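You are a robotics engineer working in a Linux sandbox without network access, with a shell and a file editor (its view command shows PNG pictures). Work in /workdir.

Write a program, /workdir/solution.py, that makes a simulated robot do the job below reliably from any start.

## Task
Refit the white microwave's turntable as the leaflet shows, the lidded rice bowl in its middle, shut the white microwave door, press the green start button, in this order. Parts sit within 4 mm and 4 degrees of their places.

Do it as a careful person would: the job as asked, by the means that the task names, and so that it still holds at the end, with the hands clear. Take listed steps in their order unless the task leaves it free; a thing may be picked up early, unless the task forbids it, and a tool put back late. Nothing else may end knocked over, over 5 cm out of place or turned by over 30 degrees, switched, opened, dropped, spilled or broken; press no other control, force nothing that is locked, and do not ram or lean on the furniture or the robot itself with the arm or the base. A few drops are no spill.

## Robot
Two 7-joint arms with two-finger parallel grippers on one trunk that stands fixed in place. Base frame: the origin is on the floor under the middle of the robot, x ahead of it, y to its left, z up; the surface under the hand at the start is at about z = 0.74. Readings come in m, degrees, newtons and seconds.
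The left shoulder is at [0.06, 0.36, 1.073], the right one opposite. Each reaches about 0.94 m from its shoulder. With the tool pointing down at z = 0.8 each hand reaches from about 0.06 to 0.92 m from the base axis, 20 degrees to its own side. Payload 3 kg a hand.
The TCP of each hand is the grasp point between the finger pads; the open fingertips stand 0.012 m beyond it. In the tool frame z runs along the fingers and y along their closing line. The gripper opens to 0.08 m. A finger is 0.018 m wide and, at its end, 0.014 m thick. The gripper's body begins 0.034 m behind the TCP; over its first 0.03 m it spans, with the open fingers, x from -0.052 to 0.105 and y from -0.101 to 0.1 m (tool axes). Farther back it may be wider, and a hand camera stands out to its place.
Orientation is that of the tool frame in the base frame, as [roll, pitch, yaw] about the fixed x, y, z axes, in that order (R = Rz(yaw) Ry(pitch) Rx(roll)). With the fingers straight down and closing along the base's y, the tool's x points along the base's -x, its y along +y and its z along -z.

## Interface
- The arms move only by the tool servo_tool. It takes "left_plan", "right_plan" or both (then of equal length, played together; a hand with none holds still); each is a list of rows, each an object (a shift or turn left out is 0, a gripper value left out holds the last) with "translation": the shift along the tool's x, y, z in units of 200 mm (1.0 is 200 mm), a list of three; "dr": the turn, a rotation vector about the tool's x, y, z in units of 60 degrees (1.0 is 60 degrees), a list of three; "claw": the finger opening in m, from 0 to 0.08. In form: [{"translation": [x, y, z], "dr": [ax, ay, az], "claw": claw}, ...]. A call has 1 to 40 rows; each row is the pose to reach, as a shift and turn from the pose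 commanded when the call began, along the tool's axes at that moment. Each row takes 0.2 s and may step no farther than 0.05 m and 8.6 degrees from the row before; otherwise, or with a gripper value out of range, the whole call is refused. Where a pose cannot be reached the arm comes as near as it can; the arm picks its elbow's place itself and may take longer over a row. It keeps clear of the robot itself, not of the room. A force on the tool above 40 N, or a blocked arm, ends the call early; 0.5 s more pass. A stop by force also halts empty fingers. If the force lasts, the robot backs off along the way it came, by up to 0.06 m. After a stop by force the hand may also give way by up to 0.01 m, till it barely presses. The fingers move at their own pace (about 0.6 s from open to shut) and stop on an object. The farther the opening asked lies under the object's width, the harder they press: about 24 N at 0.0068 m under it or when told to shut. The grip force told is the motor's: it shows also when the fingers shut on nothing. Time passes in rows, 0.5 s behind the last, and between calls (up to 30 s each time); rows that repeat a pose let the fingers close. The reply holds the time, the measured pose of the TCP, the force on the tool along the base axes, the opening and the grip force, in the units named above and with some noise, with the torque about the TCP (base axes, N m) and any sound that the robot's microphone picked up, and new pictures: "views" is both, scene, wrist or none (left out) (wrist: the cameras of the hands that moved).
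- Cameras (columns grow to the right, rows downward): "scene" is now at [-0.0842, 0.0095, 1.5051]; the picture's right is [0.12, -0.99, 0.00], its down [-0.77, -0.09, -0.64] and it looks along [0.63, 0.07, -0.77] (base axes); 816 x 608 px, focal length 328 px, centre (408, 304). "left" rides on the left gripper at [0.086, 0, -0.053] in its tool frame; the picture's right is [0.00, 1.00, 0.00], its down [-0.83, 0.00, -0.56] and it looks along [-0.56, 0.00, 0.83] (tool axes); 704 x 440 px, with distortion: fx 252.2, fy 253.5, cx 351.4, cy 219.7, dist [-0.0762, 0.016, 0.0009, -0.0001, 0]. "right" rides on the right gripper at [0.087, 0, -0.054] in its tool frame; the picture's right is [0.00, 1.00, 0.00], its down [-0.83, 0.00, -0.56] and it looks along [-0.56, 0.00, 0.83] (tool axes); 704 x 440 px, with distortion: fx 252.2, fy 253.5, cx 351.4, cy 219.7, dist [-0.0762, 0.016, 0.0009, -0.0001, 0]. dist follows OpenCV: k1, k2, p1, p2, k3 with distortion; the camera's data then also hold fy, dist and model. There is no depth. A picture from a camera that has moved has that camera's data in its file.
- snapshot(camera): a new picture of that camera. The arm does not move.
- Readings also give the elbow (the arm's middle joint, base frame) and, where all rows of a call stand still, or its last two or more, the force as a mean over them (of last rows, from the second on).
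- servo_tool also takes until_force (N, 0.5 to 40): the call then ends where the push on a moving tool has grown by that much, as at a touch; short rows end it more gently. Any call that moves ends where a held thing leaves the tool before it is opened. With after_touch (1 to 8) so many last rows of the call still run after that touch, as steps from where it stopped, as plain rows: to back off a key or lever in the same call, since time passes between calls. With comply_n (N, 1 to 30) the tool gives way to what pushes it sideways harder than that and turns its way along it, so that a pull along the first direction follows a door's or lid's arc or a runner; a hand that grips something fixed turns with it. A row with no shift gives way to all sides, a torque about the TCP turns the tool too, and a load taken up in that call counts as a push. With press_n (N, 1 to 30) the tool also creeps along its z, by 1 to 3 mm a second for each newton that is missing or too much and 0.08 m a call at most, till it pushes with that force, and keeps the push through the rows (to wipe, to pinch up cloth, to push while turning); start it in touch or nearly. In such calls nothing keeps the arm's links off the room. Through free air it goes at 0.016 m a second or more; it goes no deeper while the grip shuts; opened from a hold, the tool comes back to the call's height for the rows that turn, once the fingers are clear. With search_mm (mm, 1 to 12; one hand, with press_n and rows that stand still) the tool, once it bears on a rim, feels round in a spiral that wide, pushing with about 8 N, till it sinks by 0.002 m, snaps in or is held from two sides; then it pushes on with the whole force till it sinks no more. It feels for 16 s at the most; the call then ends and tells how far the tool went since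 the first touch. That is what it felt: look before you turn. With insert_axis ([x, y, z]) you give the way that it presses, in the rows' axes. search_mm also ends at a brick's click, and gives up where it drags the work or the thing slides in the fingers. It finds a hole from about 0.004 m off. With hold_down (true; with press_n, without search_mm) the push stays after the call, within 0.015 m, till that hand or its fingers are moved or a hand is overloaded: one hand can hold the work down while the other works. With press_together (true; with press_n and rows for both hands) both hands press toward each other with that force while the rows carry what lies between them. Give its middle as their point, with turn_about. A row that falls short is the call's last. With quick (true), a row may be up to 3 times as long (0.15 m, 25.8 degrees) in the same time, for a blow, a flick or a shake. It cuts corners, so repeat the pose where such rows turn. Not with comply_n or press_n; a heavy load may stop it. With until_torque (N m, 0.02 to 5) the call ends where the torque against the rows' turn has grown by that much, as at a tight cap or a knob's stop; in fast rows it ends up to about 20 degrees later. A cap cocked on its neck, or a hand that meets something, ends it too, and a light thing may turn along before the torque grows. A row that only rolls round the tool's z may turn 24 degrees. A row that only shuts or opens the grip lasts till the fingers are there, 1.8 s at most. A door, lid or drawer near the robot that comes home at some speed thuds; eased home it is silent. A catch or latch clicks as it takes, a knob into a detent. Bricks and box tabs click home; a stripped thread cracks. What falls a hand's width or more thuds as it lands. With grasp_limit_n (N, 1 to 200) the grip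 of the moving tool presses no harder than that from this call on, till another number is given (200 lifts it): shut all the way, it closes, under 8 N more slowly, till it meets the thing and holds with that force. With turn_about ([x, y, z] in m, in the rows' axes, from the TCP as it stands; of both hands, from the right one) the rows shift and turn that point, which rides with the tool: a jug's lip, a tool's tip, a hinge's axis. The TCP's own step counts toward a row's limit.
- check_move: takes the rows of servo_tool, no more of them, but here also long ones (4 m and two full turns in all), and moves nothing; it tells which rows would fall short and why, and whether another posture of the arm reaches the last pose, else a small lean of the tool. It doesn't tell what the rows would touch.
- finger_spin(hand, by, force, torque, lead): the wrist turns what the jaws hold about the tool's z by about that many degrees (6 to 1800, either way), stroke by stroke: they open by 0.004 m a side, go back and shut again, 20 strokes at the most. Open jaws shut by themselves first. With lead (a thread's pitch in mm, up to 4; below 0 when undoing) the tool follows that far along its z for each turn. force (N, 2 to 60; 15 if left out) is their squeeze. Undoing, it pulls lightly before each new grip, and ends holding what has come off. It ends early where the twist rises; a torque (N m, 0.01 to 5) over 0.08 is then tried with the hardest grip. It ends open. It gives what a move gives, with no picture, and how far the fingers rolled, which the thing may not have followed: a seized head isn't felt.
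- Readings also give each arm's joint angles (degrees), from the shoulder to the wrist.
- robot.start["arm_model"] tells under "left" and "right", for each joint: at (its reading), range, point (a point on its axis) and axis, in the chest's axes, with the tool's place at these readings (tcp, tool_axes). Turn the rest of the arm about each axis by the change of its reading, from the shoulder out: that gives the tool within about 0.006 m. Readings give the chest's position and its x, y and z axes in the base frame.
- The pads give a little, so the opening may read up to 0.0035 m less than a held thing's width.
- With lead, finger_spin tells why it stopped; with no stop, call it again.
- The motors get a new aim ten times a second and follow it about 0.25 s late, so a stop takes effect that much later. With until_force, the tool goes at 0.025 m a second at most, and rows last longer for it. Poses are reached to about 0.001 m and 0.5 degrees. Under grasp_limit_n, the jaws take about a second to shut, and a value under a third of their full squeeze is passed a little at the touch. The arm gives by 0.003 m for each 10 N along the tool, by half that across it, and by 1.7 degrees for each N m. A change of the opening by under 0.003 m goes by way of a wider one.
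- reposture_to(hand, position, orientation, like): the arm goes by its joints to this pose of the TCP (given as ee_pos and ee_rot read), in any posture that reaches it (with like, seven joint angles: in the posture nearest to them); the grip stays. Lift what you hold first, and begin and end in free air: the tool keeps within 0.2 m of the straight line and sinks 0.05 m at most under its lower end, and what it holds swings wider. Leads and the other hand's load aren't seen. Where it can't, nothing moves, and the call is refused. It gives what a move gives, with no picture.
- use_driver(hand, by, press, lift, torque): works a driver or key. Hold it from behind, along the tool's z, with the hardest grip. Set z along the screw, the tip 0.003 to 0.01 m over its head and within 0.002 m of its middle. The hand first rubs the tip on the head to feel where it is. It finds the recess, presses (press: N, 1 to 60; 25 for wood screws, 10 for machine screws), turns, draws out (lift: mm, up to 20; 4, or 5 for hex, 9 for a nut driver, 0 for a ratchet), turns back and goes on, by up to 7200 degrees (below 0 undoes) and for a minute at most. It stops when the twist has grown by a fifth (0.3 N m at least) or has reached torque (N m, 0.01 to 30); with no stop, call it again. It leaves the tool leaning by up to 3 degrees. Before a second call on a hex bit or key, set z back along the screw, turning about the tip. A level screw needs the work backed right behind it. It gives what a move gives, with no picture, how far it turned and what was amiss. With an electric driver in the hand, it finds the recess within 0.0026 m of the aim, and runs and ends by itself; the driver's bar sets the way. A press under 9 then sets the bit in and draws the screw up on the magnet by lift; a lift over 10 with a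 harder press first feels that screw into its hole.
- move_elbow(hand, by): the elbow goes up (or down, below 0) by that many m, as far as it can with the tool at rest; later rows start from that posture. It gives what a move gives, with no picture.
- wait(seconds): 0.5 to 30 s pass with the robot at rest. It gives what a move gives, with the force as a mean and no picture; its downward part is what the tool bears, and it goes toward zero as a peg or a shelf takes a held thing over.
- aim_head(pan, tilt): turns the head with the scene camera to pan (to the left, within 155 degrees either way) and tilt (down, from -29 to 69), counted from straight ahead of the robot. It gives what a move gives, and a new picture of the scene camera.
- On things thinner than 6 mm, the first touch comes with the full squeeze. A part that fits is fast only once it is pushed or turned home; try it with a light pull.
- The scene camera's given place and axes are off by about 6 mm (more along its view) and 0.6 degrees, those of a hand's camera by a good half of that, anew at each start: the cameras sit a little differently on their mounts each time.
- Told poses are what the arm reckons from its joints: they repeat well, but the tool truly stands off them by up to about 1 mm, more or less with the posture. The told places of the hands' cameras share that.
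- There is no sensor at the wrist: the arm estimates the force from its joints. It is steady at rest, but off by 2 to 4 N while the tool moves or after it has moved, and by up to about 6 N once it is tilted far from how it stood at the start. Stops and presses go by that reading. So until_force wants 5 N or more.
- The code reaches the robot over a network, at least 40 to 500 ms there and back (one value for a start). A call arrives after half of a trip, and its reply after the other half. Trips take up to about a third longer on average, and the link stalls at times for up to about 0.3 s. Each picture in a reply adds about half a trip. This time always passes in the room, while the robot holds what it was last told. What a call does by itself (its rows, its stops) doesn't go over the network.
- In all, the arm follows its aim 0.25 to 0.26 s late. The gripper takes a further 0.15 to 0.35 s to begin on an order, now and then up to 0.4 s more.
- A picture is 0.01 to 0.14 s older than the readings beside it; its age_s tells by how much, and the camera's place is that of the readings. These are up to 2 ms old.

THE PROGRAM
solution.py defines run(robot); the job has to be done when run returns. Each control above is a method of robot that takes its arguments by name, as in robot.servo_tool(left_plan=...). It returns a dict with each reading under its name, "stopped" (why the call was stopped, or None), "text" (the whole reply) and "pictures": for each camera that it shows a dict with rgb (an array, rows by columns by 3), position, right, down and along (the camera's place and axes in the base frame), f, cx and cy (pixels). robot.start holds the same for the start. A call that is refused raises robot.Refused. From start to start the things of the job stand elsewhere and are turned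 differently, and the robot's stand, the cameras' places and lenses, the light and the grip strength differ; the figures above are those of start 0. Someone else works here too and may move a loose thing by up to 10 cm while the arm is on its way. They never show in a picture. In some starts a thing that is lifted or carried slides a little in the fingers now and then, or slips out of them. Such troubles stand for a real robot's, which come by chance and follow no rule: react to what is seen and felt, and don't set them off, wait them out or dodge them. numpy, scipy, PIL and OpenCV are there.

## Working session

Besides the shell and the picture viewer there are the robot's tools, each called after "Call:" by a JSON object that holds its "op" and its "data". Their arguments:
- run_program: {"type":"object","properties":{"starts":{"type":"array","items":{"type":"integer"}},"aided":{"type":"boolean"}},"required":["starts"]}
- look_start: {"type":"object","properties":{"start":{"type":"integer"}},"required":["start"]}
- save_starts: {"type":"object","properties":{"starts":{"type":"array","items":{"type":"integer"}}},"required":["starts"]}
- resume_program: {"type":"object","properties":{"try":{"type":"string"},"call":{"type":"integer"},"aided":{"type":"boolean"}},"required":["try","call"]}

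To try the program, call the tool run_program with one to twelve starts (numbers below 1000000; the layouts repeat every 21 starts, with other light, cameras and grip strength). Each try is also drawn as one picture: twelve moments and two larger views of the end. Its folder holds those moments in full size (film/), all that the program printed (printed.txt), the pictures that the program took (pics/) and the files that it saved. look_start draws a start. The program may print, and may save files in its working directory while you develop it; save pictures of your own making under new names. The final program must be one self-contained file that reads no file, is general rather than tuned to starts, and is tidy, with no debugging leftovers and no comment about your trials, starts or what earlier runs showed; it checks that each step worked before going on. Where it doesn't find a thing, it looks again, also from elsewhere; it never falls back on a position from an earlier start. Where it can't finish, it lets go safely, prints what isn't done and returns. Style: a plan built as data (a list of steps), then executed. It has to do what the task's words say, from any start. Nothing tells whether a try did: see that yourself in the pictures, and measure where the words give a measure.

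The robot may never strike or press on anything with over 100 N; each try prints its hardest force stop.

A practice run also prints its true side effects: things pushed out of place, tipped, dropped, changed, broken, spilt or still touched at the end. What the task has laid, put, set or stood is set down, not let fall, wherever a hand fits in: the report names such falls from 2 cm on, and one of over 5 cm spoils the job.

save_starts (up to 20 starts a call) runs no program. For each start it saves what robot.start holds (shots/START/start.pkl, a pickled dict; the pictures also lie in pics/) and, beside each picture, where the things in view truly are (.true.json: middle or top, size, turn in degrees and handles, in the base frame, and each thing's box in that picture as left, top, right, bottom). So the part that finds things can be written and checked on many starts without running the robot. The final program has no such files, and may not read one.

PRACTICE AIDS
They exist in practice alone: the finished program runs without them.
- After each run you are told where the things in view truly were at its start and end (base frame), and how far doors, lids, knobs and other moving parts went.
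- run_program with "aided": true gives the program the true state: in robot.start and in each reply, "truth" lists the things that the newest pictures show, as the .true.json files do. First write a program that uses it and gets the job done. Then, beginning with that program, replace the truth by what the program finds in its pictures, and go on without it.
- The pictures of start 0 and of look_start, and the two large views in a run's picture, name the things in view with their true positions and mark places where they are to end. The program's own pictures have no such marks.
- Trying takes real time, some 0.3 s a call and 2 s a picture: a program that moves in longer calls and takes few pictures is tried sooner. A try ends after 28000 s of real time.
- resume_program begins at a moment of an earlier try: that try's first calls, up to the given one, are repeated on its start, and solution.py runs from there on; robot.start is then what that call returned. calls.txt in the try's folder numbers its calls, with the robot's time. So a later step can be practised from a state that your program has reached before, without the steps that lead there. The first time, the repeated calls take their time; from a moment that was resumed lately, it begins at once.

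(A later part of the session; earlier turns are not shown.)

```bash
cd /workdir; cat dev/c_things.py dev/d_cell.py
```

```text
# ---------------------------------------------------------------- the things of the job
# The room's frame has its origin on the ground under the drive shaft, with x into the cavity.
# A part's frame has its origin in the middle of its underside, with x along a lobe or a wheel.

COUNTER, FLOOR, CEILING = .74, .782, 1.0
FRONT, PANEL = -.131, -.163
START_BUTTON = np.array([-.169, -.245, .812])
HINGE = np.array([-.161, .168, .89])

FURNITURE = np.array([
    [(FRONT, -.28, .76), (.16, .168, FLOOR)],       # cavity floor
    [(FRONT, -.28, CEILING), (.16, .168, 1.02)],    # roof
    [(FRONT, .151, .76), (.16, .168, 1.02)],        # left wall
    [(FRONT, -.28, .76), (.16, -.151, 1.02)],       # right wall
    [(.135, -.28, .76), (.16, .168, 1.02)],         # back wall
    [(PANEL, -.28, .76), (0, -.169, 1.02)],         # panel
    [(-.17, -.263, .8), (0, -.185, .824)],          # buttons
    [(-.183, -.247, .866), (0, -.199, .914)],       # dial
    [(-.11, -.3, 1.02), (.15, .17, 1.29)],          # leaflet
    [(-.42, -.8, 0), (.5, -.602, 3)],               # side wall of the room
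    [(-.4, .23, 0), (.5, 2, .93)],                  # sink unit
    [(-.385, -.33, 0), (.5, .23, COUNTER)],
    [(-.275, -.6, 0), (.5, 0, COUNTER)]])
OPEN_DOOR = np.array([[(-.498, .136, .76), (-.161, .168, 1.02)], [(-.48, .136, .79), (-.452, .213, .99)]])
SHUT_DOOR = np.array([[(-.163, -.169, .76), (FRONT, .168, 1.02)], [(-.208, -.151, .79), (FRONT, -.123, .99)]])


def inside(place):
    return place.p[0] > FRONT and abs(place.p[1]) < .15 and place.p[2] > .77


def upright(x, ys, zs, step=.01):
    """Outline of a rectangle that faces the robot."""
    return line(*[(x, ys[i], zs[k]) for i, k in ((0, 0), (0, 1), (1, 1), (1, 0), (0, 0))], step=step)


PANEL_OUTLINE = upright(PANEL, (-.1795, -.268), (.7735, 1.005))
MOUTH_OUTLINE = upright(FRONT, (-.151, .147), (.785, CEILING), .015)
MICROWAVE_OUTLINE = np.concatenate([PANEL_OUTLINE, MOUTH_OUTLINE])
BUTTON_OUTLINE = upright(START_BUTTON[0], (-.229, -.261), (.824, .802), .002)
SHAFT_TOP = np.array([0, 0, .788])


def pad_outline(opening):
    """The edges of both finger pads that the hand's camera sees, in the tool frame."""
    edges = [((8.7, 9.2, -5), (8.7, 9.2, 8)), ((8, 7.95, -6.3), (-7, 7.95, -6.3)),
             ((8.7, 2, 9), (8.7, 8.5, 9)), ((-8.7, 2, -6), (-8.7, 7.5, -6))]
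    pad = np.concatenate([line(*ends, step=1) for ends in edges]) / 1000 + (0, opening / 2, 0)
    return np.concatenate([pad, pad * (1, -1, 1)])


def hoop(radius, z, thickness, count):
    return [(*(radius * heading(a) + UP * z), thickness) for a in np.linspace(0, 360, count, endpoint=False)]


@dataclass(eq=False)
class Part:
    name: str
    radius: float
    rest: float                 # height of its underside where it waits
    seat: float                 # and where it belongs
    balls: np.ndarray
    body: Callable              # the outline that it is found by, from an eye point in its frame
    marks: Callable = None      # the outline that tells its yaw; it repeats every third of a turn
    tint: str = None
    glossy: bool = False        # whether the tint is lost in low, close views
    least_score: float = .3

    def tint_at(self, pose):
        """Nothing stands out as bright in the white cavity."""
        return None if self.tint == "bright" and inside(pose) else self.tint

    def outline(self, view, pose):
        eye = pose.inverse().apply(view.camera.p)
        marks = [self.marks(eye)] if self.marks not in (None, self.body) and eye[2] > .05 else []
        return view.visible(np.concatenate([self.body(eye), *marks]), pose)


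def lobes(eye):
    return threefold(line((7, -4.3, 11), (17, -4.3, 11), (19.4, 0, 11), (17, 4.3, 11), (7, 4.3, 11), step=2.5) / 1000)


def band(eye):
    return np.concatenate([circle(.0865, .0095), circle(.0808, .0095)[:, ::-1]])


def wheels(eye):
    return tube(threefold(line((.089, 0, .007), (.096, 0, .007), step=.002)), .007, eye)


def hub(eye):
    return np.concatenate([circle(.022, -.001, 24), threefold(circle(.005, -.002, 10, (-.0155, 0)))])


def dome(eye):
    brim = silhouette(((.053, 0), (.064, .008), (.064, .0102), (.04, .0135), (.012, .015)), eye, 90)
    knob = [tube(line((0, 0, .016), (0, 0, .034), step=.0015), .0105, eye)] if eye[2] < .1 else []
    return np.concatenate([brim, *knob])


COUPLER = Part("drive coupler", .02, COUNTER, .783, np.array(hoop(.014, .008, .005, 3)),
               lobes, lobes, "bright", least_score=.5)
RING = Part("roller ring", .097, COUNTER, FLOOR, np.array(hoop(.0835, .0075, .004, 60) + hoop(.092, .009, .0055, 3)),
            band, wheels, "bright")
PLATE = Part("glass turntable", .1225, .78, .796, np.array(hoop(.117, .011, .006, 48) + hoop(.09, .007, .004, 16)),
             lambda eye: silhouette(((.104, 0), (.1225, .0118), (.1205, .015)), eye), hub, "glass")
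BOWL = Part("rice bowl", .0605, COUNTER, .8006, np.array(hoop(.052, .046, .01, 24) + hoop(.03, .023, .02, 8)),
            lambda eye: circle(.048, .0265), tint="yellow")
LID = Part("lid", .064, COUNTER, .849,
           np.array(hoop(.06, .007, .004, 36) + hoop(.035, .009, .005, 12) + [(0, 0, .026, .011)]),
           dome, tint="blue", glossy=True)
PARTS = (COUPLER, RING, PLATE, BOWL, LID)


# ---------------------------------------------------------------- moving the robot

PARKED = np.array([0.0, -50, 0, 125, 0, 105, 90])
ROOMY = .012


class Trouble(Exception):
    """A step did not work out."""


class Obstacles:
    """Boxes, upright posts (x, y, top, radius) and balls to keep clear of."""

    def __init__(self, boxes, posts, balls):
        self.boxes, self.posts, self.balls = np.float32(boxes), posts, balls

    def gap(self, balls):
        """Least clearance of each set of balls."""
        centres = np.float32(balls[..., :3]).reshape(-1, 3)
        x, y, z = (np.maximum(self.boxes[:, 0, i, None] - c, c - self.boxes[:, 1, i, None])
                   for i, c in enumerate(centres.T))
        gaps = [outside(x, y, z),
                outside(cdist(self.posts[:, :2], centres[:, :2]) - self.posts[:, 3:],
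                        centres[:, 2] - self.posts[:, 2:3]),
                cdist(self.balls[:, :3], centres) - self.balls[:, 3:]]
        return (np.concatenate(gaps).min(0).reshape(balls.shape[:-1]) - balls[..., 3]).min(-1)

    def gap_along(self, balls, poses):
        """Least clearance of a body over some placements."""
        return self.gap(carried(balls, np.array([k.p for k in poses]), np.array([k.R for k in poses]))).min()


def outside(*excesses):
    """Signed distance to a solid, from how far a point lies beyond it along each of its axes."""
    return np.sqrt(sum(np.maximum(e, 0) ** 2 for e in excesses)) + np.minimum(np.max(excesses, 0), 0)


def dense(way, stride=.02, degrees=6):
    return [way[0]] + [pose for a, b in zip(way, way[1:]) for pose in a.steps_to(b, stride, degrees)]


class Cell:
    """The robot, and what it knows of the room."""

    def __init__(self, robot):
        self.robot = robot
        self.readings = dict(robot.start)
        self.places = {}
        self.sounds = []
        self.failures = []      # trips of the present step that were stopped on the way
        self.door = OPEN_DOOR
        self.left, self.right = self.arms = Arm(self, "left"), Arm(self, "right")
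        self.stand_at(Pose((0, 0, 0)))

    def stand_at(self, base):
        """Sets where the robot's base is in the room's frame."""
        self.base = base
        chest = base * Pose.from_axes(self.readings["chest position"], self.readings["chest axes"])
        for arm, inward in zip(self.arms, (-1, 1)):
            arm.chain = Chain(self.readings["arm_model"][arm.name], chest, inward)
        self.posts = np.array([(*(arm.chain.points[1] + UP * .06), .1) for arm in self.arms]
                              + [(*base.apply((-.14, 0, 1.6)), .03), (*base.apply((-2, 0, .74)), 2.19)])

    def call(self, control, **arguments):
        try:
            reply = getattr(self.robot, control)(**arguments)
        except self.robot.Refused as refusal:
            raise Trouble(f"{control} was refused: {refusal}") from None
        self.readings.update(reply)
        self.sounds.append(reply.get("heard") or "")
        return reply

    def heard(self, sound):
        return any(sound in noise for noise in self.sounds)

    def seat_of(self, part):
        """Where a part belongs; the bowl and the lid follow what they stand on."""
        support, share = {BOWL: (PLATE, .5), LID: (BOWL, 1)}.get(part, (None, 0))
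        return np.append(self.places[support].p[:2] * share if support else (0, 0), part.seat)

    def seated(self, part):
        place = self.places[part]
        return np.linalg.norm(place.p - self.seat_of(part)) < .0036 and place.tilt < 3.5

    def obstacles(self, without=(), balls=np.empty((0, 4))):
        parts = [placed(part.balls, place) for part, place in self.places.items() if part not in without]
        return Obstacles(np.concatenate([FURNITURE, self.door]), self.posts, np.concatenate([balls, *parts]))


class Arm:
    JOINT_WEIGHTS = np.array([1, 1, .8, .8, .5, .4, .25])

    def __init__(self, cell, name):
        self.cell, self.name = cell, name
        self.chain = None
        self.mount_error = Pose((0, 0, 0))
        self.load = None        # the part in the fingers
        self.hold = None        # and its pose in the tool frame
        self.trail = []         # the tool's ways, and the postures left, since it took the part up

    def read(self, key):
        return np.array(self.cell.readings[f"{self.name}_{key}"], float)

    @property
    def pose(self):
        R = Rotation.from_euler("xyz", self.read("ee_rot"), degrees=True).as_matrix()
        return self.cell.base * Pose(self.read("ee_pos"), R)

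    @property
    def posture(self):
        return self.read("joint angles")

    @property
    def opening(self):
        return float(self.read("opening"))

    @property
    def other(self):
        return self.cell.left if self is self.cell.right else self.cell.right

    def look(self):
        picture = self.cell.call("snapshot", camera=self.name)["pictures"][self.name]
        told = Pose.from_axes(picture["position"], [picture[axis] for axis in ("right", "down", "along")])
        fingers = placed(finger_balls(self.opening + .01) + (0, 0, 0, .002), self.pose)
        return View(picture, self.pose * self.mount_error * self.pose.inverse() * self.cell.base * told,
                    self.cell.obstacles(PARTS, fingers))

    # -- moves of the tool

    def servo(self, poses, claws=None, **options):
        """Plays one row per pose; gives the reason for a stop, if any."""
        origin = self.pose
        for first in range(0, len(poses), 40):
            rows = [{"translation": (origin.inverse().apply(pose.p) / .2).tolist(),
                     "dr": (np.degrees(origin.rotvec_to(pose)) / 60).tolist()} for pose in poses[first:first + 40]]
            if claws is not None:
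                for row, claw in zip(rows, np.broadcast_to(claws, len(poses))[first:]):
                    row["claw"] = float(np.clip(claw, 0, .08))
            stopped = self.cell.call("servo_tool", **{f"{self.name}_plan": rows}, **options)["stopped"]
            if stopped:
                return stopped
            origin = poses[first + len(rows) - 1]
        return None

    def move(self, *goals, stride=.03, degrees=7, claw=None, **options):
        """Goes through free air on straight lines."""
        way = dense([self.pose, *goals], stride, degrees)
        stopped = self.servo(way[1:] + way[-1:], claw, **options)
        self.trail.append(way[:np.argmin([np.linalg.norm(pose.p - self.pose.p) for pose in way]) + 1])
        if stopped or np.linalg.norm(self.pose.p - goals[-1].p) > .012:
            raise Trouble(f"the {self.name} arm did not get through: {stopped or 'out of reach'}")

    def touch(self, goal, force=6, stride=.003):
        """Creeps toward a pose; tells whether it met something."""
        return bool(self.servo(self.pose.steps_to(goal, stride, 2), until_force=force))

    def grip(self, opening, force=200):
        self.servo([self.pose] * 3, opening, grasp_limit_n=force)

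    def retrace(self):
        """Goes back to where it took its load up."""
        for stretch in self.trail[::-1]:
            if isinstance(stretch, list):
                self.servo(dense([self.pose, *stretch[::-1]], .03, 7))
            else:
                self.travel(stretch)

    # -- planning

    def obstacles(self, without=()):
        other = self.other
        return self.cell.obstacles((*without, self.load), other.balls(other.posture[None])[0])

    def hand_balls(self):
        """Balls that cover the hand and its load, in the tool frame."""
        load = [placed(self.load.balls, self.hold)] if self.load else []
        return np.concatenate([HAND_BALLS, finger_balls(self.opening), *load])

    def balls(self, Q):
        return np.concatenate([self.chain.links(Q), carried(self.hand_balls(), *self.chain.frames(Q)[:2])], 1)

    def follow(self, Q, way, obstacles):
        """Runs postures along a way; gives those that get through and the least room each had."""
        room = np.full(len(Q), np.inf)
        for pose in dense(way):
            if len(Q):
                Q, miss = self.chain.approach(Q, pose, 2)
                room = np.min([room, obstacles.gap(self.chain.links(Q)), .0013 * (self.chain.slack(Q) + 1)], 0)
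                alive = (room > 0) & (miss < .03)
                Q, room = Q[alive], room[alive]
        return Q, room

    def plan(self, way, obstacles):
        """The least room that the arm has on a way, and the posture to begin it in."""
        Q, room = self.follow(self.chain.postures(way[-1]), way[::-1], obstacles)
        if not len(Q):
            return 0.0, None
        best = np.argmax(np.minimum(room, .025) - 2e-5 * np.abs(Q - self.posture) @ self.JOINT_WEIGHTS)
        return room[best], Q[best]

    def route(self, goal, stride):
        """Postures that lead to another one, clear of the room (two random trees, then shortcuts)."""
        obstacles, ends = self.obstacles(), np.array([self.posture, goal])
        end_gaps = obstacles.gap(self.balls(ends)) - .003

        def length(change):
            return np.linalg.norm(change * self.JOINT_WEIGHTS, axis=-1)

        def advance(a, b):
            Q = np.linspace(a, b, int(length(a - b) / 2.5) + 2)
            needed = np.minimum(.03, (end_gaps + .0006 * length(Q[:, None] - ends)).min(1))
            free = obstacles.gap(self.balls(Q)) > needed
            return (b, True) if free.all() else (Q[max(np.argmin(free) - 1, 0)], False)

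        random = np.random.default_rng(stride)
        trees = [[[ends[0]]], [[ends[1]]]]
        joined = advance(*ends)[1]
        for k in range(500):
            if joined:
                break
            aim = ends[0] + (ends[1] - ends[0]) * random.random() + (0, -20, 0, 0, 0, 15, 0)
            aim = np.clip(aim + random.normal(size=7) * min(15 + k / 5, 50), self.chain.low + 4, self.chain.high - 4)
            for tree in (trees[k % 2], trees[1 - k % 2]):
                branch = min(tree, key=lambda branch: length(branch[-1] - aim))
                aim, joined = advance(branch[-1], aim)
                tree.append(branch + [aim])
        if not joined:
            raise Trouble(f"the {self.name} arm found no free way")
        way = trees[0][-1] + trees[1][-1][::-1]
        way = way[:1] + [q for a, b in zip(way, way[1:]) for q in np.linspace(a, b, 5)[1:]]
        stops, i = [], 0
        while i < len(way) - 1:
            k = next(k for k in range(len(way) - 1, i, -1) if k == i + 1 or advance(way[i], way[k])[1])
            stops += list(np.linspace(way[i], way[k], int(length(way[i] - way[k]) / stride) + 2)[1:])
            i = k
        return stops

    def travel(self, goal):
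        """Goes by the joints to a posture."""
        self.trail.append(self.posture)
        for stride in (55, 35, 70, 22, 45, 28):
            for q in self.route(goal, stride):
                pose = self.cell.base.inverse() * self.chain.pose(q)
                angles = Rotation.from_matrix(pose.R).as_euler("xyz", degrees=True)
                try:
                    reply = self.cell.call("reposture_to", hand=self.name, position=pose.p.tolist(),
                                           orientation=angles.tolist(), like=q.tolist())
                except Trouble:
                    break
                if reply["stopped"]:
                    raise Trouble(f"the {self.name} arm did not get through: {reply['stopped']}")
                if np.abs(self.posture - q).max() > 20:
                    break
            else:
                return
        raise Trouble(f"the {self.name} arm could not take up its posture")

    def openings_near(self, pose):
        """Poses in open air that the hand reaches from a pose on a straight line, the best first."""
        shifts = np.array(list(product(np.arange(0, -.3, -.04), (0, -.04, .04), (0, .02, .05, .09, .14))))
        p = (pose.p + np.linspace(0, 1, 9)[:, None, None] * shifts).reshape(-1, 3)
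        gaps = self.obstacles().gap(carried(self.hand_balls(), p, pose.R[None])).reshape(9, -1)
        merit = np.minimum(gaps[-1], .04) - .05 * np.linalg.norm(shifts, axis=1)
        free = gaps.min(0) > min(gaps[0, 0] - .001, .008)
        return [pose + shift for shift in shifts[free][np.argsort(-merit[free])][:25:5]]

    def way_out(self):
        exits = (pose for pose in self.openings_near(self.pose) if self.glides([pose], [], self.obstacles(), 0))
        return next(exits, self.pose)

    def go(self, *way, without=()):
        """Goes to the first pose of a way, in a posture in which the arm can follow the rest."""
        obstacles = self.obstacles(without)
        if self.glides(way[:1], way[1:], obstacles, ROOMY):
            return self.move(way[0])
        room, posture, entry = 0, None, None
        for pose in (*self.openings_near(way[0]), way[0]):
            if room < ROOMY and (planned := self.plan([pose, *way], obstacles))[0] > room:
                (room, posture), entry = planned, pose
        if posture is None:
            raise Trouble(f"the {self.name} arm has no room for its move")
        enough = min(.7 * room, ROOMY)
        if self.glides(way[:1], way[1:], obstacles, enough):
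            return self.move(way[0])
        leave = self.way_out()
        if self.glides([leave, entry, way[0]], way[1:], obstacles, enough):
            return self.move(leave, entry, way[0])
        self.move(leave)
        self.travel(posture)
        self.move(way[0])

    def glides(self, lead, rest, obstacles, enough):
        """Whether straight moves through some poses are free, and leave the arm enough room for the rest."""
        here, hand, around = self.pose, self.hand_balls(), self.obstacles()
        needed = min(around.gap_along(hand, [here, lead[-1]]) - .002, .015)
        if around.gap_along(hand, dense([here, *lead])) < needed:
            return False
        Q, _ = self.follow(self.posture[None], dense([here, *lead])[1:], around)
        return (self.follow(Q, [lead[-1], *rest], obstacles)[1] > enough).any()

    def park(self):
        if np.abs(self.posture - PARKED).max() > 8:
            self.move(self.way_out())
            self.travel(PARKED)
```

```bash
cd /workdir; cat dev/e_survey.py dev/f_transfer.py
```

```text
# ---------------------------------------------------------------- finding things

INSPECTION = tool((-.13, 0, .862), 0, 20)


def withdraw_hands(cell):
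    """Up, straight back and aside: safe before anything is known of the room."""
    for arm in cell.arms:
        here = arm.pose
        way = [Pose((*here.p[:2], 1.18), here.R), Pose((.33, here.p[1], 1.18), here.R)]
        arm.move(*way, *[arm.chain.pose(PARKED)] * (arm is cell.left), claw=.08)


def calibrate_camera(arm):
    """Finds how the camera sits on its mount from where it sees the finger pads."""
    arm.mount_error = Pose((0, 0, 0))
    view = arm.look()
    view.camera = arm.pose.inverse() * view.camera
    span = (.012, .001)
    seen, score = search(view, pad_outline(arm.opening), arm.mount_error, grid(x=span, y=span, z=span),
                         (.003, .003, .004, .4, .4, .4), blur=2.0, tries=2)
    if score < .6:
        raise Trouble(f"the {arm.name} camera does not see its fingers")
    arm.mount_error = seen.inverse()


def find_microwave(cell):
    arm = cell.right
    ahead = Pose((.75, .05, 0))
    for vantage in ((.33, -.2, 1.15), (.3, -.1, 1.2), (.3, -.3, 1.2), (.36, 0, 1.2)):
        arm.move(tool(vantage, 0, 90, 180))
        view = arm.look()
        room, score = search(view, MICROWAVE_OUTLINE, ahead, grid(x=(.18, .005), y=(.25, .006), yaw=(8, 4)),
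                             (.01, .01, .0003, 0, 0, 2), blur=2.0)
        if score > .45:
            break
    else:
        raise Trouble("the microwave was not found")
    cell.stand_at(room.inverse())
    cell.left.park()
    arm.go(OVERVIEWS[0])
    room, _ = search(arm.look(), MICROWAVE_OUTLINE, Pose((0, 0, 0)), grid(x=(.008, .002), y=(.008, .002), yaw=(1, .5)),
                     (.004, .004, 0, 0, 0, .5))
    cell.stand_at(room.inverse() * cell.base)
    arm.go(INSPECTION)
    cell.stand_at(cell.base + -spot_shaft(arm.look()))


def spot_shaft(view):
    """How far off its expected place a close picture shows the drive shaft: a bright top, dark all round."""
    grey = cv2.GaussianBlur(np.log(view.rgb.mean(2) + 8), (0, 0), .8)
    shifts = grid(x=(.008, .0002), y=(.008, .0002))[:, :3]
    top, rim = (sample(grey, view.project(SHAFT_TOP + shifts[:, None] + radius * heading(np.arange(0, 360, 15))))
                for radius in (.0017, .0033))
    return shifts[np.argmax(np.tanh((top - rim) / .15).mean(1))]


def spot(view, part, middle, reach):
    """The best match for a part that lies level within reach (x, y) of a point, and its score."""
    step = np.linalg.norm(view.camera.p - middle) / 130
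    offsets = grid(x=(reach[0], step), y=(reach[1], step), yaw=(52, 15) if part is COUPLER else (0, 1))
    spread = (.005, .005, 0, 0, 0, 15 if part.marks else 0)
    tint = part.tint_at(Pose(middle))
    pose, _ = search(view, part.body(UP), Pose(middle), offsets, spread, tint)
    if part.marks:
        turns = grid(yaw=(60, 1.5))
        pose = level(pose.p, pose.yaw + turns[np.argmax(view.scores(part.marks(UP), pose, turns)), 5])
    pose, score = settle(view, part.outline(view, pose), pose, spread, tint, (3, 2, 2))
    return level(pose.p, wrap(pose.yaw, 120)), score


def refine(view, part, guesses, reach, spread):
    """The best match for a part near any of some poses, of which the first is the likeliest, and its score."""
    step = np.linalg.norm(view.camera.p - guesses[0].p) / 130
    offsets, tint = grid(x=(reach, step), y=(reach, step)), None if part.glossy else part.tint_at(guesses[0])
    starts, fits = [], []
    for guess in guesses:
        scores = view.scores(part.outline(view, guess), guess, offsets, tint, 1.5)
        starts.append((guess + offsets[np.argmax(scores), :3], scores.max()))
    for pose, score in [(guesses[0], 0)] + sorted(starts, key=lambda start: -start[1])[:3]:
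        for reaches in ((7, 6, 5), (4, 3, 3), (2.5, 2, 2)):
            pose, score = settle(view, part.outline(view, pose), pose, spread, tint, reaches)
        fits.append((pose, score))
    return max(fits, key=lambda fit: fit[1] - 6 * np.linalg.norm(fit[0].p - guesses[0].p)
               - .3 * np.linalg.norm(guesses[0].rotvec_to(fit[0])))


OVERVIEWS = [tool((-.33, -.17, 1.0), 0, 50), tool((-.33, -.05, .93), 0, 45), tool((-.3, -.3, .95), -10, 50),
             tool((-.36, -.12, .9), 0, 30), tool((-.24, -.4, .97), -20, 50)]


def sighting(view, part, middle, reach):
    """The best match for a part in a region, and its score; it may lean, or lie on something."""
    flat, score = spot(view, part, np.array(middle), reach)
    perched, better = refine(view, part, [flat], .002, (.004, .004, .004, 3, 3, 2))
    if better > score + .03 and (perched.tilt > 3.5 or perched.p[2] > middle[2] + .004):
        log('   perched', perched.p, 'tilt %.1f %.2f>%.2f' % (perched.tilt, better, score))
        return perched, better
    return flat, score


def note(cell, view, part, regions):
    """Notes where a picture shows a part, and tells whether it does."""
    place, score = max((sighting(view, part, *region) for region in regions), key=lambda fit: fit[1])
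    log('inspect' if inside(place) else 'survey', part.name, place.p, round(place.yaw), round(float(score), 2), err(cell, part, place))
    if score > part.least_score:
        cell.places[part] = place
    return score > part.least_score


def waiting_area(part):
    return [((-.12, -.43, part.rest), (.2, .14)) if part is PLATE else ((-.24, -.14, part.rest), (.15, .33))]


def cavity(part):
    heights = {part.seat, min(part.seat, BOWL.seat)}
    return [(UP * part.seat, (.008, .008))] + [((-part.radius / 2, 0, z), (.135 - part.radius / 2, .15 - part.radius))
                                               for z in heights]


def look_from(cell, vantage):
    """A picture from the right hand, taken as near to a pose as there is room."""
    arm = cell.right
    cell.left.park()
    hand, around = np.concatenate([HAND_BALLS, finger_balls(.08)]), arm.obstacles()
    poses = [vantage + (-back, 0, back / 4) for back in np.arange(0, .21, .04)]
    arm.go(next((pose for pose in poses if around.gap_along(hand, [pose]) > .01), poses[-1]))
    if arm.opening < .07:
        arm.grip(.08)
    return arm.look()


def inspect(cell, part):
    """Looks into the cavity for a part."""
    view = look_from(cell, INSPECTION + ((-.04, 0, .01) if part.seat > PLATE.seat else 0))
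    if part is PLATE:
        note(cell, view, RING, cavity(RING)[:1])
    return note(cell, view, part, cavity(part))


def find(cell, part):
    """Looks from one place after another till the part is seen; notes the parts that wait as well."""
    if part in cell.places and inside(cell.places[part]) and inspect(cell, part):
        return
    for vantage in OVERVIEWS:
        view = look_from(cell, vantage)
        for other in PARTS[PARTS.index(part) + 1:]:
            note(cell, view, other, waiting_area(other))
        if note(cell, view, part, waiting_area(part) + cavity(part)):
            return
    if not inspect(cell, part):
        raise Trouble(f"the {part.name} was not found")


# ---------------------------------------------------------------- choosing how to carry a part

def pinch(point, yaw, dip, roll=0):
    """Tool pose that has the lowest corner of the pads at a point."""
    pose = tool(point, yaw, dip, roll)
    return pose * Pose((.009 * np.sign(pose.R[2, 0]), 0, -.012))


def penalty(room, enough):
    return 4 * max(0, 1 - room / enough) ** 2 if room > 0 else np.inf


DRAGS = sorted((np.array([x, y, 0]) for x in np.arange(-.1, .03, .02) for y in np.arange(-.06, .07, .02)),
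               key=np.linalg.norm)
STAGING_SPOTS = list(product(np.arange(-.34, -.17, .04), np.arange(-.28, .09, .04), [COUNTER]))


@dataclass(eq=False)
class Grip:
    pose: Pose          # of the tool, in the part's frame
    width: float
    cost: float = 0
    enters: bool = True

    @property
    def opening(self):
        return self.width + .014


@dataclass
class Trip:
    cost: float = np.inf
    grip: Grip = None
    drag: np.ndarray = None     # shift along the counter before the part is lifted
    goal: Pose = None           # where the part ends
    arm: Arm = None

    def __lt__(self, other):
        return self.cost < other.cost


class Planner:
    """Finds an arm, a grip and a free way that bring a part to its seat, or else to a handier spot."""

    part = None
    grips = ()
    drags = DRAGS
    hands = ("right", "left")
    carry_height = .803
    hover = .016            # how far over its seat it arrives
    fair_cost = np.inf      # above this, a stop on the counter for a new grip is considered
    may_swing = True        # whether the arm may take up another posture with the part in hand

    def __init__(self, cell, ignoring=None):
        self.cell, self.place = cell, cell.places[self.part]
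        self.harmless = [self.part, ignoring, *(part for part, place in cell.places.items() if inside(place))]
        self.around = cell.obstacles(self.harmless)
        self.within = inside(self.place) and self.place.p[2] > self.part.seat - .02
        if self.within:
            self.drags, self.carry_height = DRAGS[:1], max(self.place.p[2] + .004, self.part.seat + self.hover)

    # -- the stretches of a trip, as tool poses

    def approach(self, grip, place):
        grasp = place * grip.pose
        slant = grasp.R[:, 2] * -.035 + UP * (0 if inside(place) else .02)
        return [grasp + slant, grasp + slant * .3, grasp]

    def lift(self, grip, place, drag):
        grasp = place * grip.pose
        return [grasp + UP * .003, grasp + (drag + UP * .003), grasp + (drag + UP * (self.carry_height - place.p[2]))]

    def passage(self, grip, goal):
        return []

    def descent(self, grip, goal):
        back = PANEL - .015 - self.part.radius if inside(goal) and not self.within else 0
        return [goal * grip.pose + (back, 0, self.carry_height - goal.p[2]), goal * grip.pose + UP * self.hover]

    def onward(self, grip, goal):
        return self.passage(grip, goal) + self.descent(grip, goal) + self.approach(grip, goal)[::-1]

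    def legs(self, trip, place):
        """The ways that the arm has to follow without a change of posture."""
        first = self.approach(trip.grip, place) + self.lift(trip.grip, place, trip.drag)
        second = self.onward(trip.grip, trip.goal)
        return [first, second] if self.may_swing else [first + second]

    # -- what they cost

    def crowding(self, way, grip, loaded):
        """A cost for how near hand and part come to other things."""
        way, small = dense(way, .012), finger_balls(grip.opening)
        if loaded:
            small = np.concatenate([finger_balls(grip.width), placed(self.part.balls, grip.pose.inverse())])
        cost = penalty(self.around.gap_along(HAND_BALLS, way) - .002, .012)
        return cost if cost == np.inf else cost + penalty(self.around.gap_along(small, way), .005)

    def fetching(self, grip, place, drags):
        """Cost of taking the part up from a place, and the drag that frees it."""
        faces_robot = (place * grip.pose).R[0, 2] < -.3
        cost = np.inf if faces_robot else self.crowding(self.approach(grip, place), grip, False)
        best, best_drag = np.inf, None
        for drag in drags:
            extra = 10 * np.linalg.norm(drag)
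            if cost + extra < cost + best:
                extra += self.crowding(self.lift(grip, place, drag), grip, True) / 2
                best, best_drag = (extra, drag) if extra < best else (best, best_drag)
        return grip.cost + cost + best, best_drag

    def yaw_cost(self, yaw):
        return abs(yaw) / 400

    def seatings(self, grip):
        """Yields (cost, seat) for the ways that the part, so held, goes in."""
        for yaw in range(-180, 180, 10):
            seat = level(self.cell.seat_of(self.part), yaw)
            cost = self.yaw_cost(yaw) if (seat * grip.pose).R[0, 2] > .3 else np.inf
            for way, loaded in ((self.approach(grip, seat), False), (self.descent(grip, seat), True)):
                cost += cost < np.inf and self.crowding(way, grip, loaded)
            if cost < np.inf:
                yield cost, seat

    # -- the search

    def direct_trips(self, place, seatings, drags):
        trips = []
        for grip, seats in seatings.items():
            fetch, drag = self.fetching(grip, place, drags)
            trips += [Trip(fetch + cost, grip, drag, seat) for cost, seat in seats if fetch < np.inf]
        return sorted(trips)

    def fetches(self):
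        """The beginnings of trips, the cheapest first."""
        fetches = ((grip, *self.fetching(grip, self.place, self.drags)) for grip in self.grips)
        return sorted(Trip(cost, grip, drag) for grip, cost, drag in fetches)

    def free_spots(self):
        spots = [level(*spot) for spot in product(STAGING_SPOTS, (-40, -20, 0, 20) if self.part.marks else [0])]
        return [spot for spot in spots if self.around.gap_along(self.part.balls + (0, 0, .01, .01), [spot]) > 0]

    def handy_spots(self, seatings):
        """Free spots on the counter from which the part can go straight to its seat, with the cost of that."""
        onward = [(self.direct_trips(spot, seatings, DRAGS[:1]), spot) for spot in self.free_spots()]
        onward = sorted((entry for entry in onward if entry[0]), key=lambda entry: entry[0][0])
        return [(self.cheapest(trips[:4], spot).cost, spot) for trips, spot in onward[:16]]

    def staged_trip(self, spots):
        """The best trip to any of some (cost, spot) on the counter."""
        trips, spots = [], sorted(spots, key=lambda entry: entry[0])[:5]
        for fetch, (onward, spot), yaw in product(self.fetches()[:8], spots, range(0, 360, 120 if self.part.marks else 20)):
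            goal = level(spot.p, spot.yaw + yaw)
            cost = self.fetching(fetch.grip, goal, DRAGS[:1])[0] + abs(wrap(goal.yaw - self.place.yaw)) / 90
            trips.append(Trip(fetch.cost + cost + onward, fetch.grip, fetch.drag, goal))
        return self.cheapest(sorted(trips), self.place)

    def cheapest(self, trips, place):
        """Gives the trips an arm; returns the best one."""
        best = Trip()
        for trip, (rank, name) in product(trips[:40], enumerate(self.hands)):
            if (cost := trip.cost + rank) < best.cost:
                arm, grip = getattr(self.cell, name), trip.grip
                crossing = [self.lift(grip, place, trip.drag)[-1], self.onward(grip, trip.goal)[0]]
                cost += self.crowding(crossing, grip, True) / 2
                cost += sum(1 + 2 * (grip is failed.grip) for failed in self.cell.failures if arm is failed.arm)
                for leg in self.legs(trip, place):
                    cost += cost < best.cost and 2 * penalty(arm.plan(leg, self.around)[0], .02)
                best = min(best, Trip(cost, grip, trip.drag, trip.goal, arm))
        return best

    def choose(self):
        seatings = {grip: seats for grip in self.grips
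                    if (grip.enters or self.within) and (seats := list(self.seatings(grip)))}
        direct = self.cheapest(self.direct_trips(self.place, seatings, self.drags), self.place)
        staged = self.staged_trip(self.handy_spots(seatings)) if direct.cost > self.fair_cost else Trip()
        return staged if staged.cost + 3 < direct.cost else direct

    def footprint(self):
        """Balls that cover the hand where it is low over the counter as it takes the part."""
        way = self.approach(self.fetches()[0].grip, self.place)
        balls = np.concatenate([placed(HAND_BALLS, pose) for pose in way])
        return balls[balls[:, 2] - balls[:, 3] < .82]
```

```bash
cd /workdir; cat dev/g_parts.py
```

```text
# ---------------------------------------------------------------- handling the parts

class Transfer(Planner):
    """Takes a part up, carries it and sets it down."""

    arm = grip = None
    press = .002        # how far under its place the part is aimed
    slide = .01         # how far it may have slid in the fingers

    def run(self, trip):
        if trip.arm is None:
            raise Trouble(f"there is no free way to fetch the {self.part.name}")
        self.arm, self.grip = trip.arm, trip.grip
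        try:
            self.fetch(trip)
            if self.may_swing:
                self.arm.go(*self.onward(self.held, trip.goal))
            self.carry(trip.goal)
            if inside(trip.goal):
                self.seat(trip.goal)
            else:
                self.check_load(self.watch(trip.goal))
                self.lower(trip.goal)
        except Trouble:
            self.cell.failures += [trip] * (not self.lost())
            self.back_out()
            raise
        self.release()

    def done(self):
        return self.cell.seated(self.part) and self.yaw_cost(self.place.yaw) < 9

    def back_out(self):
        """Puts a part that is still held back by the way it came, and frees the fingers."""
        arm = self.arm
        if arm.load and self.lost():
            self.put_down()
        elif arm.load:
            arm.retrace()
            arm.load, self.cell.places[self.part] = None, self.place
        arm.grip(max(arm.opening, self.grip.opening))
        if np.linalg.norm(arm.pose.p - (self.place * self.grip.pose).p) < .05:
            arm.servo(dense([arm.pose, *self.approach(self.grip, self.place)[1::-1]], .008))

    def lost(self):
        return self.arm.opening < max(self.grip.width / 3, .001)

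    @property
    def held(self):
        """The grip as it has turned out, but for the part's tilt."""
        part = self.arm.pose * self.arm.hold
        return Grip(level(part.p, part.yaw).inverse() * self.arm.pose, self.grip.width)

    def watch(self, target):
        """Takes a picture, and makes sure in it that nothing has been moved into the way to a place."""
        cell, view = self.cell, self.arm.look()
        for other in {RING, BOWL, LID}.intersection(cell.places).difference(self.harmless):
            seen, score = spot(view, other, cell.places[other].p, (.11, .11))
            if score > .42 and np.linalg.norm(seen.p - cell.places[other].p) > .012:
                log('moved', other.name, seen.p, err(cell, other, seen))
                cell.places[other] = seen
                self.around = cell.obstacles(self.harmless)
                if not inside(target) and self.fetching(self.grip, target, DRAGS[:1])[0] == np.inf:
                    raise Trouble(f"the {other.name} has come into the way")
        return view

    def confirm(self, place):
        """Looks at the part from close by and gives its exact place."""
        seen, score = refine(self.watch(place), self.part, [place], .01, (.003, .003, 0, 0, 0, 2))
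        log('confirm', seen.p - place.p, round(float(score), 2), err(self.cell, self.part, seen))
        if score < .6 * self.part.least_score:
            raise Trouble(f"the {self.part.name} is no longer where it was")
        return seen

    def fetch(self, trip):
        arm = self.arm
        arm.other.park()
        arm.go(*self.legs(trip, self.place)[0], without=[self.part])
        self.take(self.confirm(self.place), trip.drag)
        self.check_load(self.watch(trip.goal))

    def take(self, place, drag):
        arm, grip = self.arm, self.grip
        arm.grip(grip.opening)
        arm.move(self.approach(grip, place)[1], stride=.015)
        place = self.confirm(place)
        if arm.touch(place * grip.pose) and np.linalg.norm(arm.pose.p - (place * grip.pose).p) > .004:
            raise Trouble(f"the fingers met something on their way to the {self.part.name}")
        arm.grip(0)
        self.pick_up(arm.pose.inverse() * place)
        arm.move(*self.lift(self.held, place, drag), stride=.015)

    def carry(self, goal):
        self.arm.move(*self.descent(self.held, goal)[:-1], stride=.02, degrees=4)

    def pick_up(self, hold):
        if not -.005 < self.arm.opening - self.grip.width < .007:
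            raise Trouble(f"the fingers missed the {self.part.name}")
        self.arm.load, self.arm.hold, self.arm.trail = self.part, hold, []
        del self.cell.places[self.part]

    def put_down(self):
        self.cell.places[self.part], self.arm.load = self.arm.pose * self.arm.hold, None

    def slips(self, pose):
        """Poses that the held part may have turned to."""
        about = self.arm.pose
        return [pose.turned(about.R[:, 1], degrees, about.p) for degrees in (0, -4, 4, -8, 8, -13, 13)]

    def check_load(self, view):
        """Sees how the part sits in the fingers."""
        arm, part = self.arm, self.part
        seen, score = refine(view, part, self.slips(arm.pose * arm.hold), self.slide, (.002, .002, .002, 2, 2, 3))
        log('load', seen.p - (arm.pose * arm.hold).p, 'tilt', round(seen.tilt, 1), round(float(score), 2), err(self.cell, part, seen))
        if part is PLATE and inside(seen): log('    ring', (true_pose(self.cell, RING).p * 1e3).round(1)[:2], 'coupler', round(true_pose(self.cell, COUPLER).yaw), 'F', arm.read('wrist_force').round(1)) if TRUTH else 0
        if self.lost() or score < .18:
            raise Trouble(f"the {part.name} has slipped")
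        arm.hold = arm.pose.inverse() * seen

    def bring(self, goal):
        """The tool pose that shifts the held part to a place and turns it to that place's yaw."""
        held = self.arm.pose * self.arm.hold
        return self.arm.pose.turned(UP, goal.yaw - held.yaw, held.p) + (goal.p - held.p)

    def seat(self, goal):
        self.arm.move(self.bring(goal + UP * self.hover), stride=.02)
        view = self.arm.look()
        self.check_load(view)
        self.lower(goal + self.seat_shift(view))

    def seat_shift(self, view):
        """How far off its expected place a picture shows the seat."""
        return 0

    def lower(self, goal):
        """Lets the part down till it bears; returns how far above the goal it then is."""
        self.arm.move(self.bring(goal + UP * self.hover), stride=.015)
        self.arm.touch(self.bring(goal + UP * -self.press), stride=.0015)
        return (self.arm.pose * self.arm.hold).p[2] - goal.p[2]

    def release(self):
        arm, grip = self.arm, self.held
        arm.grip(grip.width + .006)
        self.put_down()
        arm.move(*self.approach(grip, self.cell.places[self.part])[1::-1], stride=.008)


def coupler_grips():
    """Across two lobe tips for the way in; steep ones, also on a lobe or in a notch, for tight spots."""
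    for side in range(0, 360, 60):
        sign = 1 if side % 120 else -1
        tips, lobe, notch = sign * .0072 * heading(side), sign * -.017 * heading(side), sign * -.0046 * heading(side)
        for dip in (40, 44):
            yield Grip(pinch(tips + UP * .002, side, dip), .0337)
        for skew in (0, -12, 12):
            yield Grip(pinch(tips + UP * .005, side + skew, 36), .0337, 3 + abs(skew) / 12, False)
        for (point, yaw, width), skew, dip, roll, height in product(
                ((tips, side, .0337), (lobe, side, .0086), (notch, side + 90, .03)),
                (0, -12, 12), (58, 70, 83), (0, 180), (.002, .005)):
            corner = point + UP * height - heading(yaw) * .008 * (dip - 45) / 45
            yield Grip(pinch(corner, yaw + skew, dip, roll), width, abs(skew) / 12 + 300 * height, False)


class CouplerTransfer(Transfer):
    part, grips, fair_cost = COUPLER, list(coupler_grips()), 8

    def yaw_cost(self, yaw):
        """The lobes are to lie between the plate's studs, and the plate comes in a little turned."""
        return (wrap(yaw - self.cell.places[PLATE].yaw - 25, 120) / 10) ** 2 + abs(yaw) / 400

    def seat(self, goal):
        arm = self.arm
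        arm.move(goal * self.held.pose + (-.038, 0, .017))
        view = arm.look()
        self.check_load(view)
        goal = goal + spot_shaft(view)
        log('goal', goal.p)
        self.cell.sounds.clear()
        height = self.lower(goal)
        log('height', height, self.cell.heard("snap"))
        if not self.cell.heard("snap"):
            arm.servo([arm.pose] * 8, press_n=10, insert_axis=(-arm.pose.R[2]).tolist(),
                      **({"search_mm": 4} if height > .004 else {}))


def ring_grips():
    for at, side, dip in product(range(0, 360, 10), (-90, 90), (42, 50)):
        if abs(wrap(at, 120)) > 15:
            yield Grip(pinch(.0835 * heading(at) + UP * .002, at + side, dip), .006, 2)


class RingTransfer(Transfer):
    part, grips, press, fair_cost = RING, list(ring_grips()), .0003, 16

    def yaw_cost(self, yaw):
        """One wheel is to stand at the back, where the plate comes down first."""
        return (wrap(yaw, 120) / 8) ** 2 + abs(yaw) / 400

    def seat_shift(self, view):
        coupler, score = refine(view, COUPLER, [self.cell.places[COUPLER]], .005, (.003, .003, 0, 0, 0, 2))
        log('   ref', coupler.p, round(float(score), 2))
        return coupler.p * (1, 1, 0) * (score > .4)


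class PlateTransfer(Transfer):
    """The plate is taken by its rim, one finger over and one under it, and pivots in that grip."""

    part, hands, drags, carry_height, slide = PLATE, ("right",), DRAGS[:1], .915, .003
    grips = [Grip(tool(heading(yaw) * -.1035 + UP * .004, yaw, -5, 90), .008) for yaw in range(-180, 180, 4)]

    # Stations of the hand: distance from the plate's axis, height over its underside, dip.
    COME = ((.135, .05, 30), (.12, .032, 30), (.085, .032, 30))
    RAISE = ((.085, .045, 20), (.085, .058, 10), (.085, .07, 0))
    LAY = ((.094, .0615, 0), (.097, .0527, 0), (.0977, .049, 5), (.099, .0438, 11),
           (.1007, .0342, 20), (.1017, .0278, 26), (.1025, .0212, 31), (.1032, .0105, 37))
    SLIP_UNDER = ((.16, .03, 35), (.135, .0168, 35), (.101, .0168, 35))
    ROUND_PANEL = ((-.22, -.42), (-.29, -.36), (-.325, -.28), (-.33, -.17), (-.285, -.08), (-.22, -.03))

    @staticmethod
    def stations(grip, place, stations):
        yaw = (place * grip.pose).heading
        return [tool(place.p - heading(yaw) * out + UP * up, yaw, dip, 90) for out, up, dip in stations]

    def approach(self, grip, place):
        return self.stations(grip, place, self.SLIP_UNDER if inside(place) else self.COME)

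    def lift(self, grip, place, drag):
        if self.within:
            return self.stations(grip, place, self.LAY[-2:-4:-1])
        raised = self.stations(grip, place, self.RAISE)[-1]
        return [raised, raised + UP * (self.carry_height - raised.p[2])]

    def descent(self, grip, goal):
        """Round the panel, with the wrist kept between the two arms' bases, and into the cavity."""
        if self.within:
            return self.stations(grip, goal, self.LAY[-3:-2])
        way, between = [], self.cell.base.apply((.1, .05, 0))
        for x, y in self.ROUND_PANEL:
            yaw = bearing((x, y, 0) - between)
            way.append(tool((x, y, self.carry_height) - .1 * heading(yaw), yaw, 0, 90))
        over = self.stations(grip, goal, self.LAY)[0] + (-.014, 0, 0)
        return [*way, over + (-.11, -.008, .05), over + UP * .008, over]

    def crowding(self, way, grip, loaded):
        return super().crowding(way, grip, loaded and not self.within)

    def seatings(self, grip):
        """The hand points straight in, and the studs are to come between the coupler's lobes."""
        yaw = -grip.pose.heading
        if abs(skew := wrap(yaw - self.cell.places[COUPLER].yaw, 120)) < 20:
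            yield (skew / 10) ** 2, level((0, 0, PLATE.seat), yaw)

    def done(self):
        return super().done() and self.cell.seated(RING)

    def slips(self, pose):
        about = self.arm.pose
        return [pose.turned(about.R[:, 0], pitch, about.p).turned(about.R[:, 2], roll, about.p)
                for pitch, roll in product(sorted(range(-14, 15, 2), key=abs), (0, -3, 3, -6, 6))]

    def take(self, place, drag):
        arm, grip = self.arm, self.grip
        _, near, under = self.approach(grip, place)
        arm.grip(.02 if self.within else .08)
        arm.move(near, stride=.015)
        if arm.touch(under):
            raise Trouble("the fingers met something on their way to the glass turntable")
        arm.grip(0, 16 if self.within else 200)
        self.pick_up(grip.pose.inverse())
        if self.within:
            return self.pivot(self.lift(grip, place, drag), 7)
        arm.move(*self.stations(grip, place, self.RAISE), stride=.005, degrees=2)
        arm.move(self.lift(grip, place, drag)[-1], stride=.01)

    def carry(self, goal):
        """The plate lands short, where it cannot squeeze the ring out, and stays tilted."""
        if not self.within:
            super().carry(goal)
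            self.arm.grip(0, 16)
            self.pivot(self.stations(self.grip, goal + (-.014, 0, 0), self.LAY[:-2]), 7)

    def shift(self, goal):
        """Slides the plate, which rests on its far side, to a place."""
        arm = self.arm
        arm.move(arm.pose + (goal.p - (arm.pose * arm.hold).p) * (1, 1, 0), stride=.002)
        self.check_load(view := arm.look())
        return view

    def pivot(self, way, tilt):
        """Lowers the plate's near side till this tilt is left."""
        arm = self.arm
        arm.move(*way, stride=.003, degrees=2)
        yaw = self.grip.pose.heading
        arm.hold = tool(self.grip.pose.p, yaw, arm.pose.dip - tilt, 90).inverse()
        self.check_load(arm.look())

    def seat(self, goal):
        """The plate slides over the coupler and is let down.

        That pushes the ring to the back of its track; if it stays there, a stroke to and fro draws it forward again.
        """
        arm = self.arm
        self.shift(goal + (-.001, 0, 0))
        tilted, *rest = self.stations(self.grip, goal, self.LAY[-3:])
        self.pivot([pose + (arm.pose.p - tilted.p) * (1, 1, 0) for pose in rest], 2)
        for aside in ((0, 0, 0), (3, 0, 0), (0, 3, 0), (0, -3, 0), (-3, 0, 0)):
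            plate = arm.pose * arm.hold
            if plate.p[2] - .095 * plate.R[0, 2] < PLATE.seat + .003:
                break
            self.shift(goal + np.array(aside) / 1000)
        ring, score = refine(self.shift(goal), RING, [self.cell.places[RING]], .006, (.003, .003, 0, 0, 0, 3))
        log('ringfit', ring.p, round(float(score), 2), err(self.cell, RING, ring))
        if ring.p[0] > .002:
            self.shift(goal + (min(ring.p[0] - .001, .003), 0, 0))
            self.shift(goal)

    def release(self):
        """The upper finger lifts off, and the lower one is drawn out from under the rim."""
        arm = self.arm
        upward = arm.pose.R[:, 1] * np.sign(arm.pose.R[2, 1])
        widths = np.array([.004, .008, .008])
        arm.servo([arm.pose + upward * width / 2 for width in widths], arm.opening + widths)
        self.put_down()
        arm.move(arm.pose + (-.035, 0, 0), arm.pose + (-.06, 0, .013), stride=.003)


def bowl_grips():
    """On the wall, from the side, leaning out as the wall does."""
    for yaw, side in product(range(-90, 91, 15), (-1, 1)):
        point = .0565 * heading(yaw + 90 * side) + UP * .049
        yield Grip(tool(point, yaw, 32).turned(heading(yaw), -18 * side, point), .005)


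class BowlTransfer(Transfer):
    part, grips, carry_height, hover = BOWL, list(bowl_grips()), .819, .006

    def approach(self, grip, place):
        """Over the rim with a low wrist, then down."""
        grasp = place * grip.pose
        above = grasp.turned(grasp.R[:, 1], 14, grasp.p) + UP * .02
        return [above + -.04 * heading(grasp.heading), above, grasp]

    def descent(self, grip, goal):
        """It sinks as soon as it is past the plate's rim."""
        front, over = super().descent(grip, goal)
        if self.within or not inside(goal):
            return [front, over]
        return [front, front + (over.p[0] - front.p[0] - .06, 0, 0), over]

    def bring(self, goal):
        """The hand also makes up for the bowl's tilt."""
        return goal * self.arm.hold.inverse()

    def out_of_the_way(self):
        """The trip to where the bowl least hampers the fetching of the parts that go in before it."""
        earlier = [kind(self.cell, BOWL) for kind in (CouplerTransfer, RingTransfer, PlateTransfer)]
        hands = np.concatenate([transfer.footprint() for transfer in earlier])
        return self.staged_trip([(3 * penalty((cdist([spot.p[:2]], hands[:, :2]) - hands[:, 3]).min() - .04, .08), spot)
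                                 for spot in self.free_spots()])


KNOB = UP * .028


def knob_grip(yaw, dip):
    """On the lid's knob, with the camera hanging down."""
    return Grip(tool(KNOB, yaw, dip, 180) * Pose((-.005, 0, -.008)), .021)


class LidTransfer(Transfer):
    """The hand has to be steep at the counter and low in the cavity, so the knob pivots in the fingers on the way."""

    STEEP, LOW = 47, 22
    part, carry_height, hover = LID, .864, .011
    grips = [knob_grip(*angles) for angles in product(range(-90, 91, 15), (STEEP, LOW))]

    @staticmethod
    def on_bowl(place):
        return place.p[2] > LID.seat - .02

    def approach(self, grip, place):
        """In the cavity the camera has to hop over the plate's rim."""
        grasp = place * (self.lowered(grip) if self.on_bowl(place) else grip).pose
        steps = ((.04, .014), (.008, .009)) if inside(place) else ((.03, .06), (.012, .025))
        return [grasp + (UP * up - heading(grasp.heading) * back) for back, up in steps] + [grasp]

    def fetching(self, grip, place, drags):
        return super().fetching(grip, place, drags) if self.on_bowl(place) == (grip.pose.dip < 30) else (np.inf, None)

    def lift(self, grip, place, drag):
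        up, aside, high = super().lift(grip, place, drag)
        return [up, high] if self.within else [up, aside, aside + UP * .015, up + (-.27 - place.p[0], 0, .83 - place.p[2])]

    def lowered(self, grip):
        return grip if grip.pose.dip < 35 else knob_grip(grip.pose.heading, self.LOW)

    def seatings(self, grip):
        return super().seatings(self.lowered(grip))

    def levelling(self, grip, goal):
        """The way to the roof's lip, and the hand's swing while the lip holds the lid's far edge down."""
        if self.within:
            return [], []
        lid = level(heading((goal * grip.pose).heading) * -.046 + (FRONT, 0, CEILING - .0128), goal.yaw)
        under = lid * grip.pose
        lead = [under + (-.08, -.04, -.06), under + UP * -.01]
        return lead, [under.turned(under.R[:, 1], degrees, lid.apply(KNOB))
                      for degrees in np.linspace(0, self.LOW - grip.pose.dip, 4)]

    def passage(self, grip, goal):
        lead, swing = self.levelling(grip, goal)
        return lead + swing

    def descent(self, grip, goal):
        over = goal * self.lowered(grip).pose + UP * self.hover
        return [over + (-.172, 0, .1), over + (-.13, 0, .01), over + (-.1, 0, 0)] * (not self.within) + [over, over]

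    def carry(self, goal):
        arm = self.arm
        lead, swing = self.levelling(self.held, goal)
        if swing:
            arm.move(*lead, stride=.02, degrees=4)
            self.check_load(arm.look())
            _, swing = self.levelling(self.held, goal)
            arm.grip(0, 5)
            arm.move(*swing, stride=.003, degrees=1.5)
            arm.grip(0)
            arm.hold = swing[-1].inverse() * swing[0] * arm.hold
            arm.move(arm.pose + UP * -.03)
            self.check_load(arm.look())
        super().carry(goal)
```

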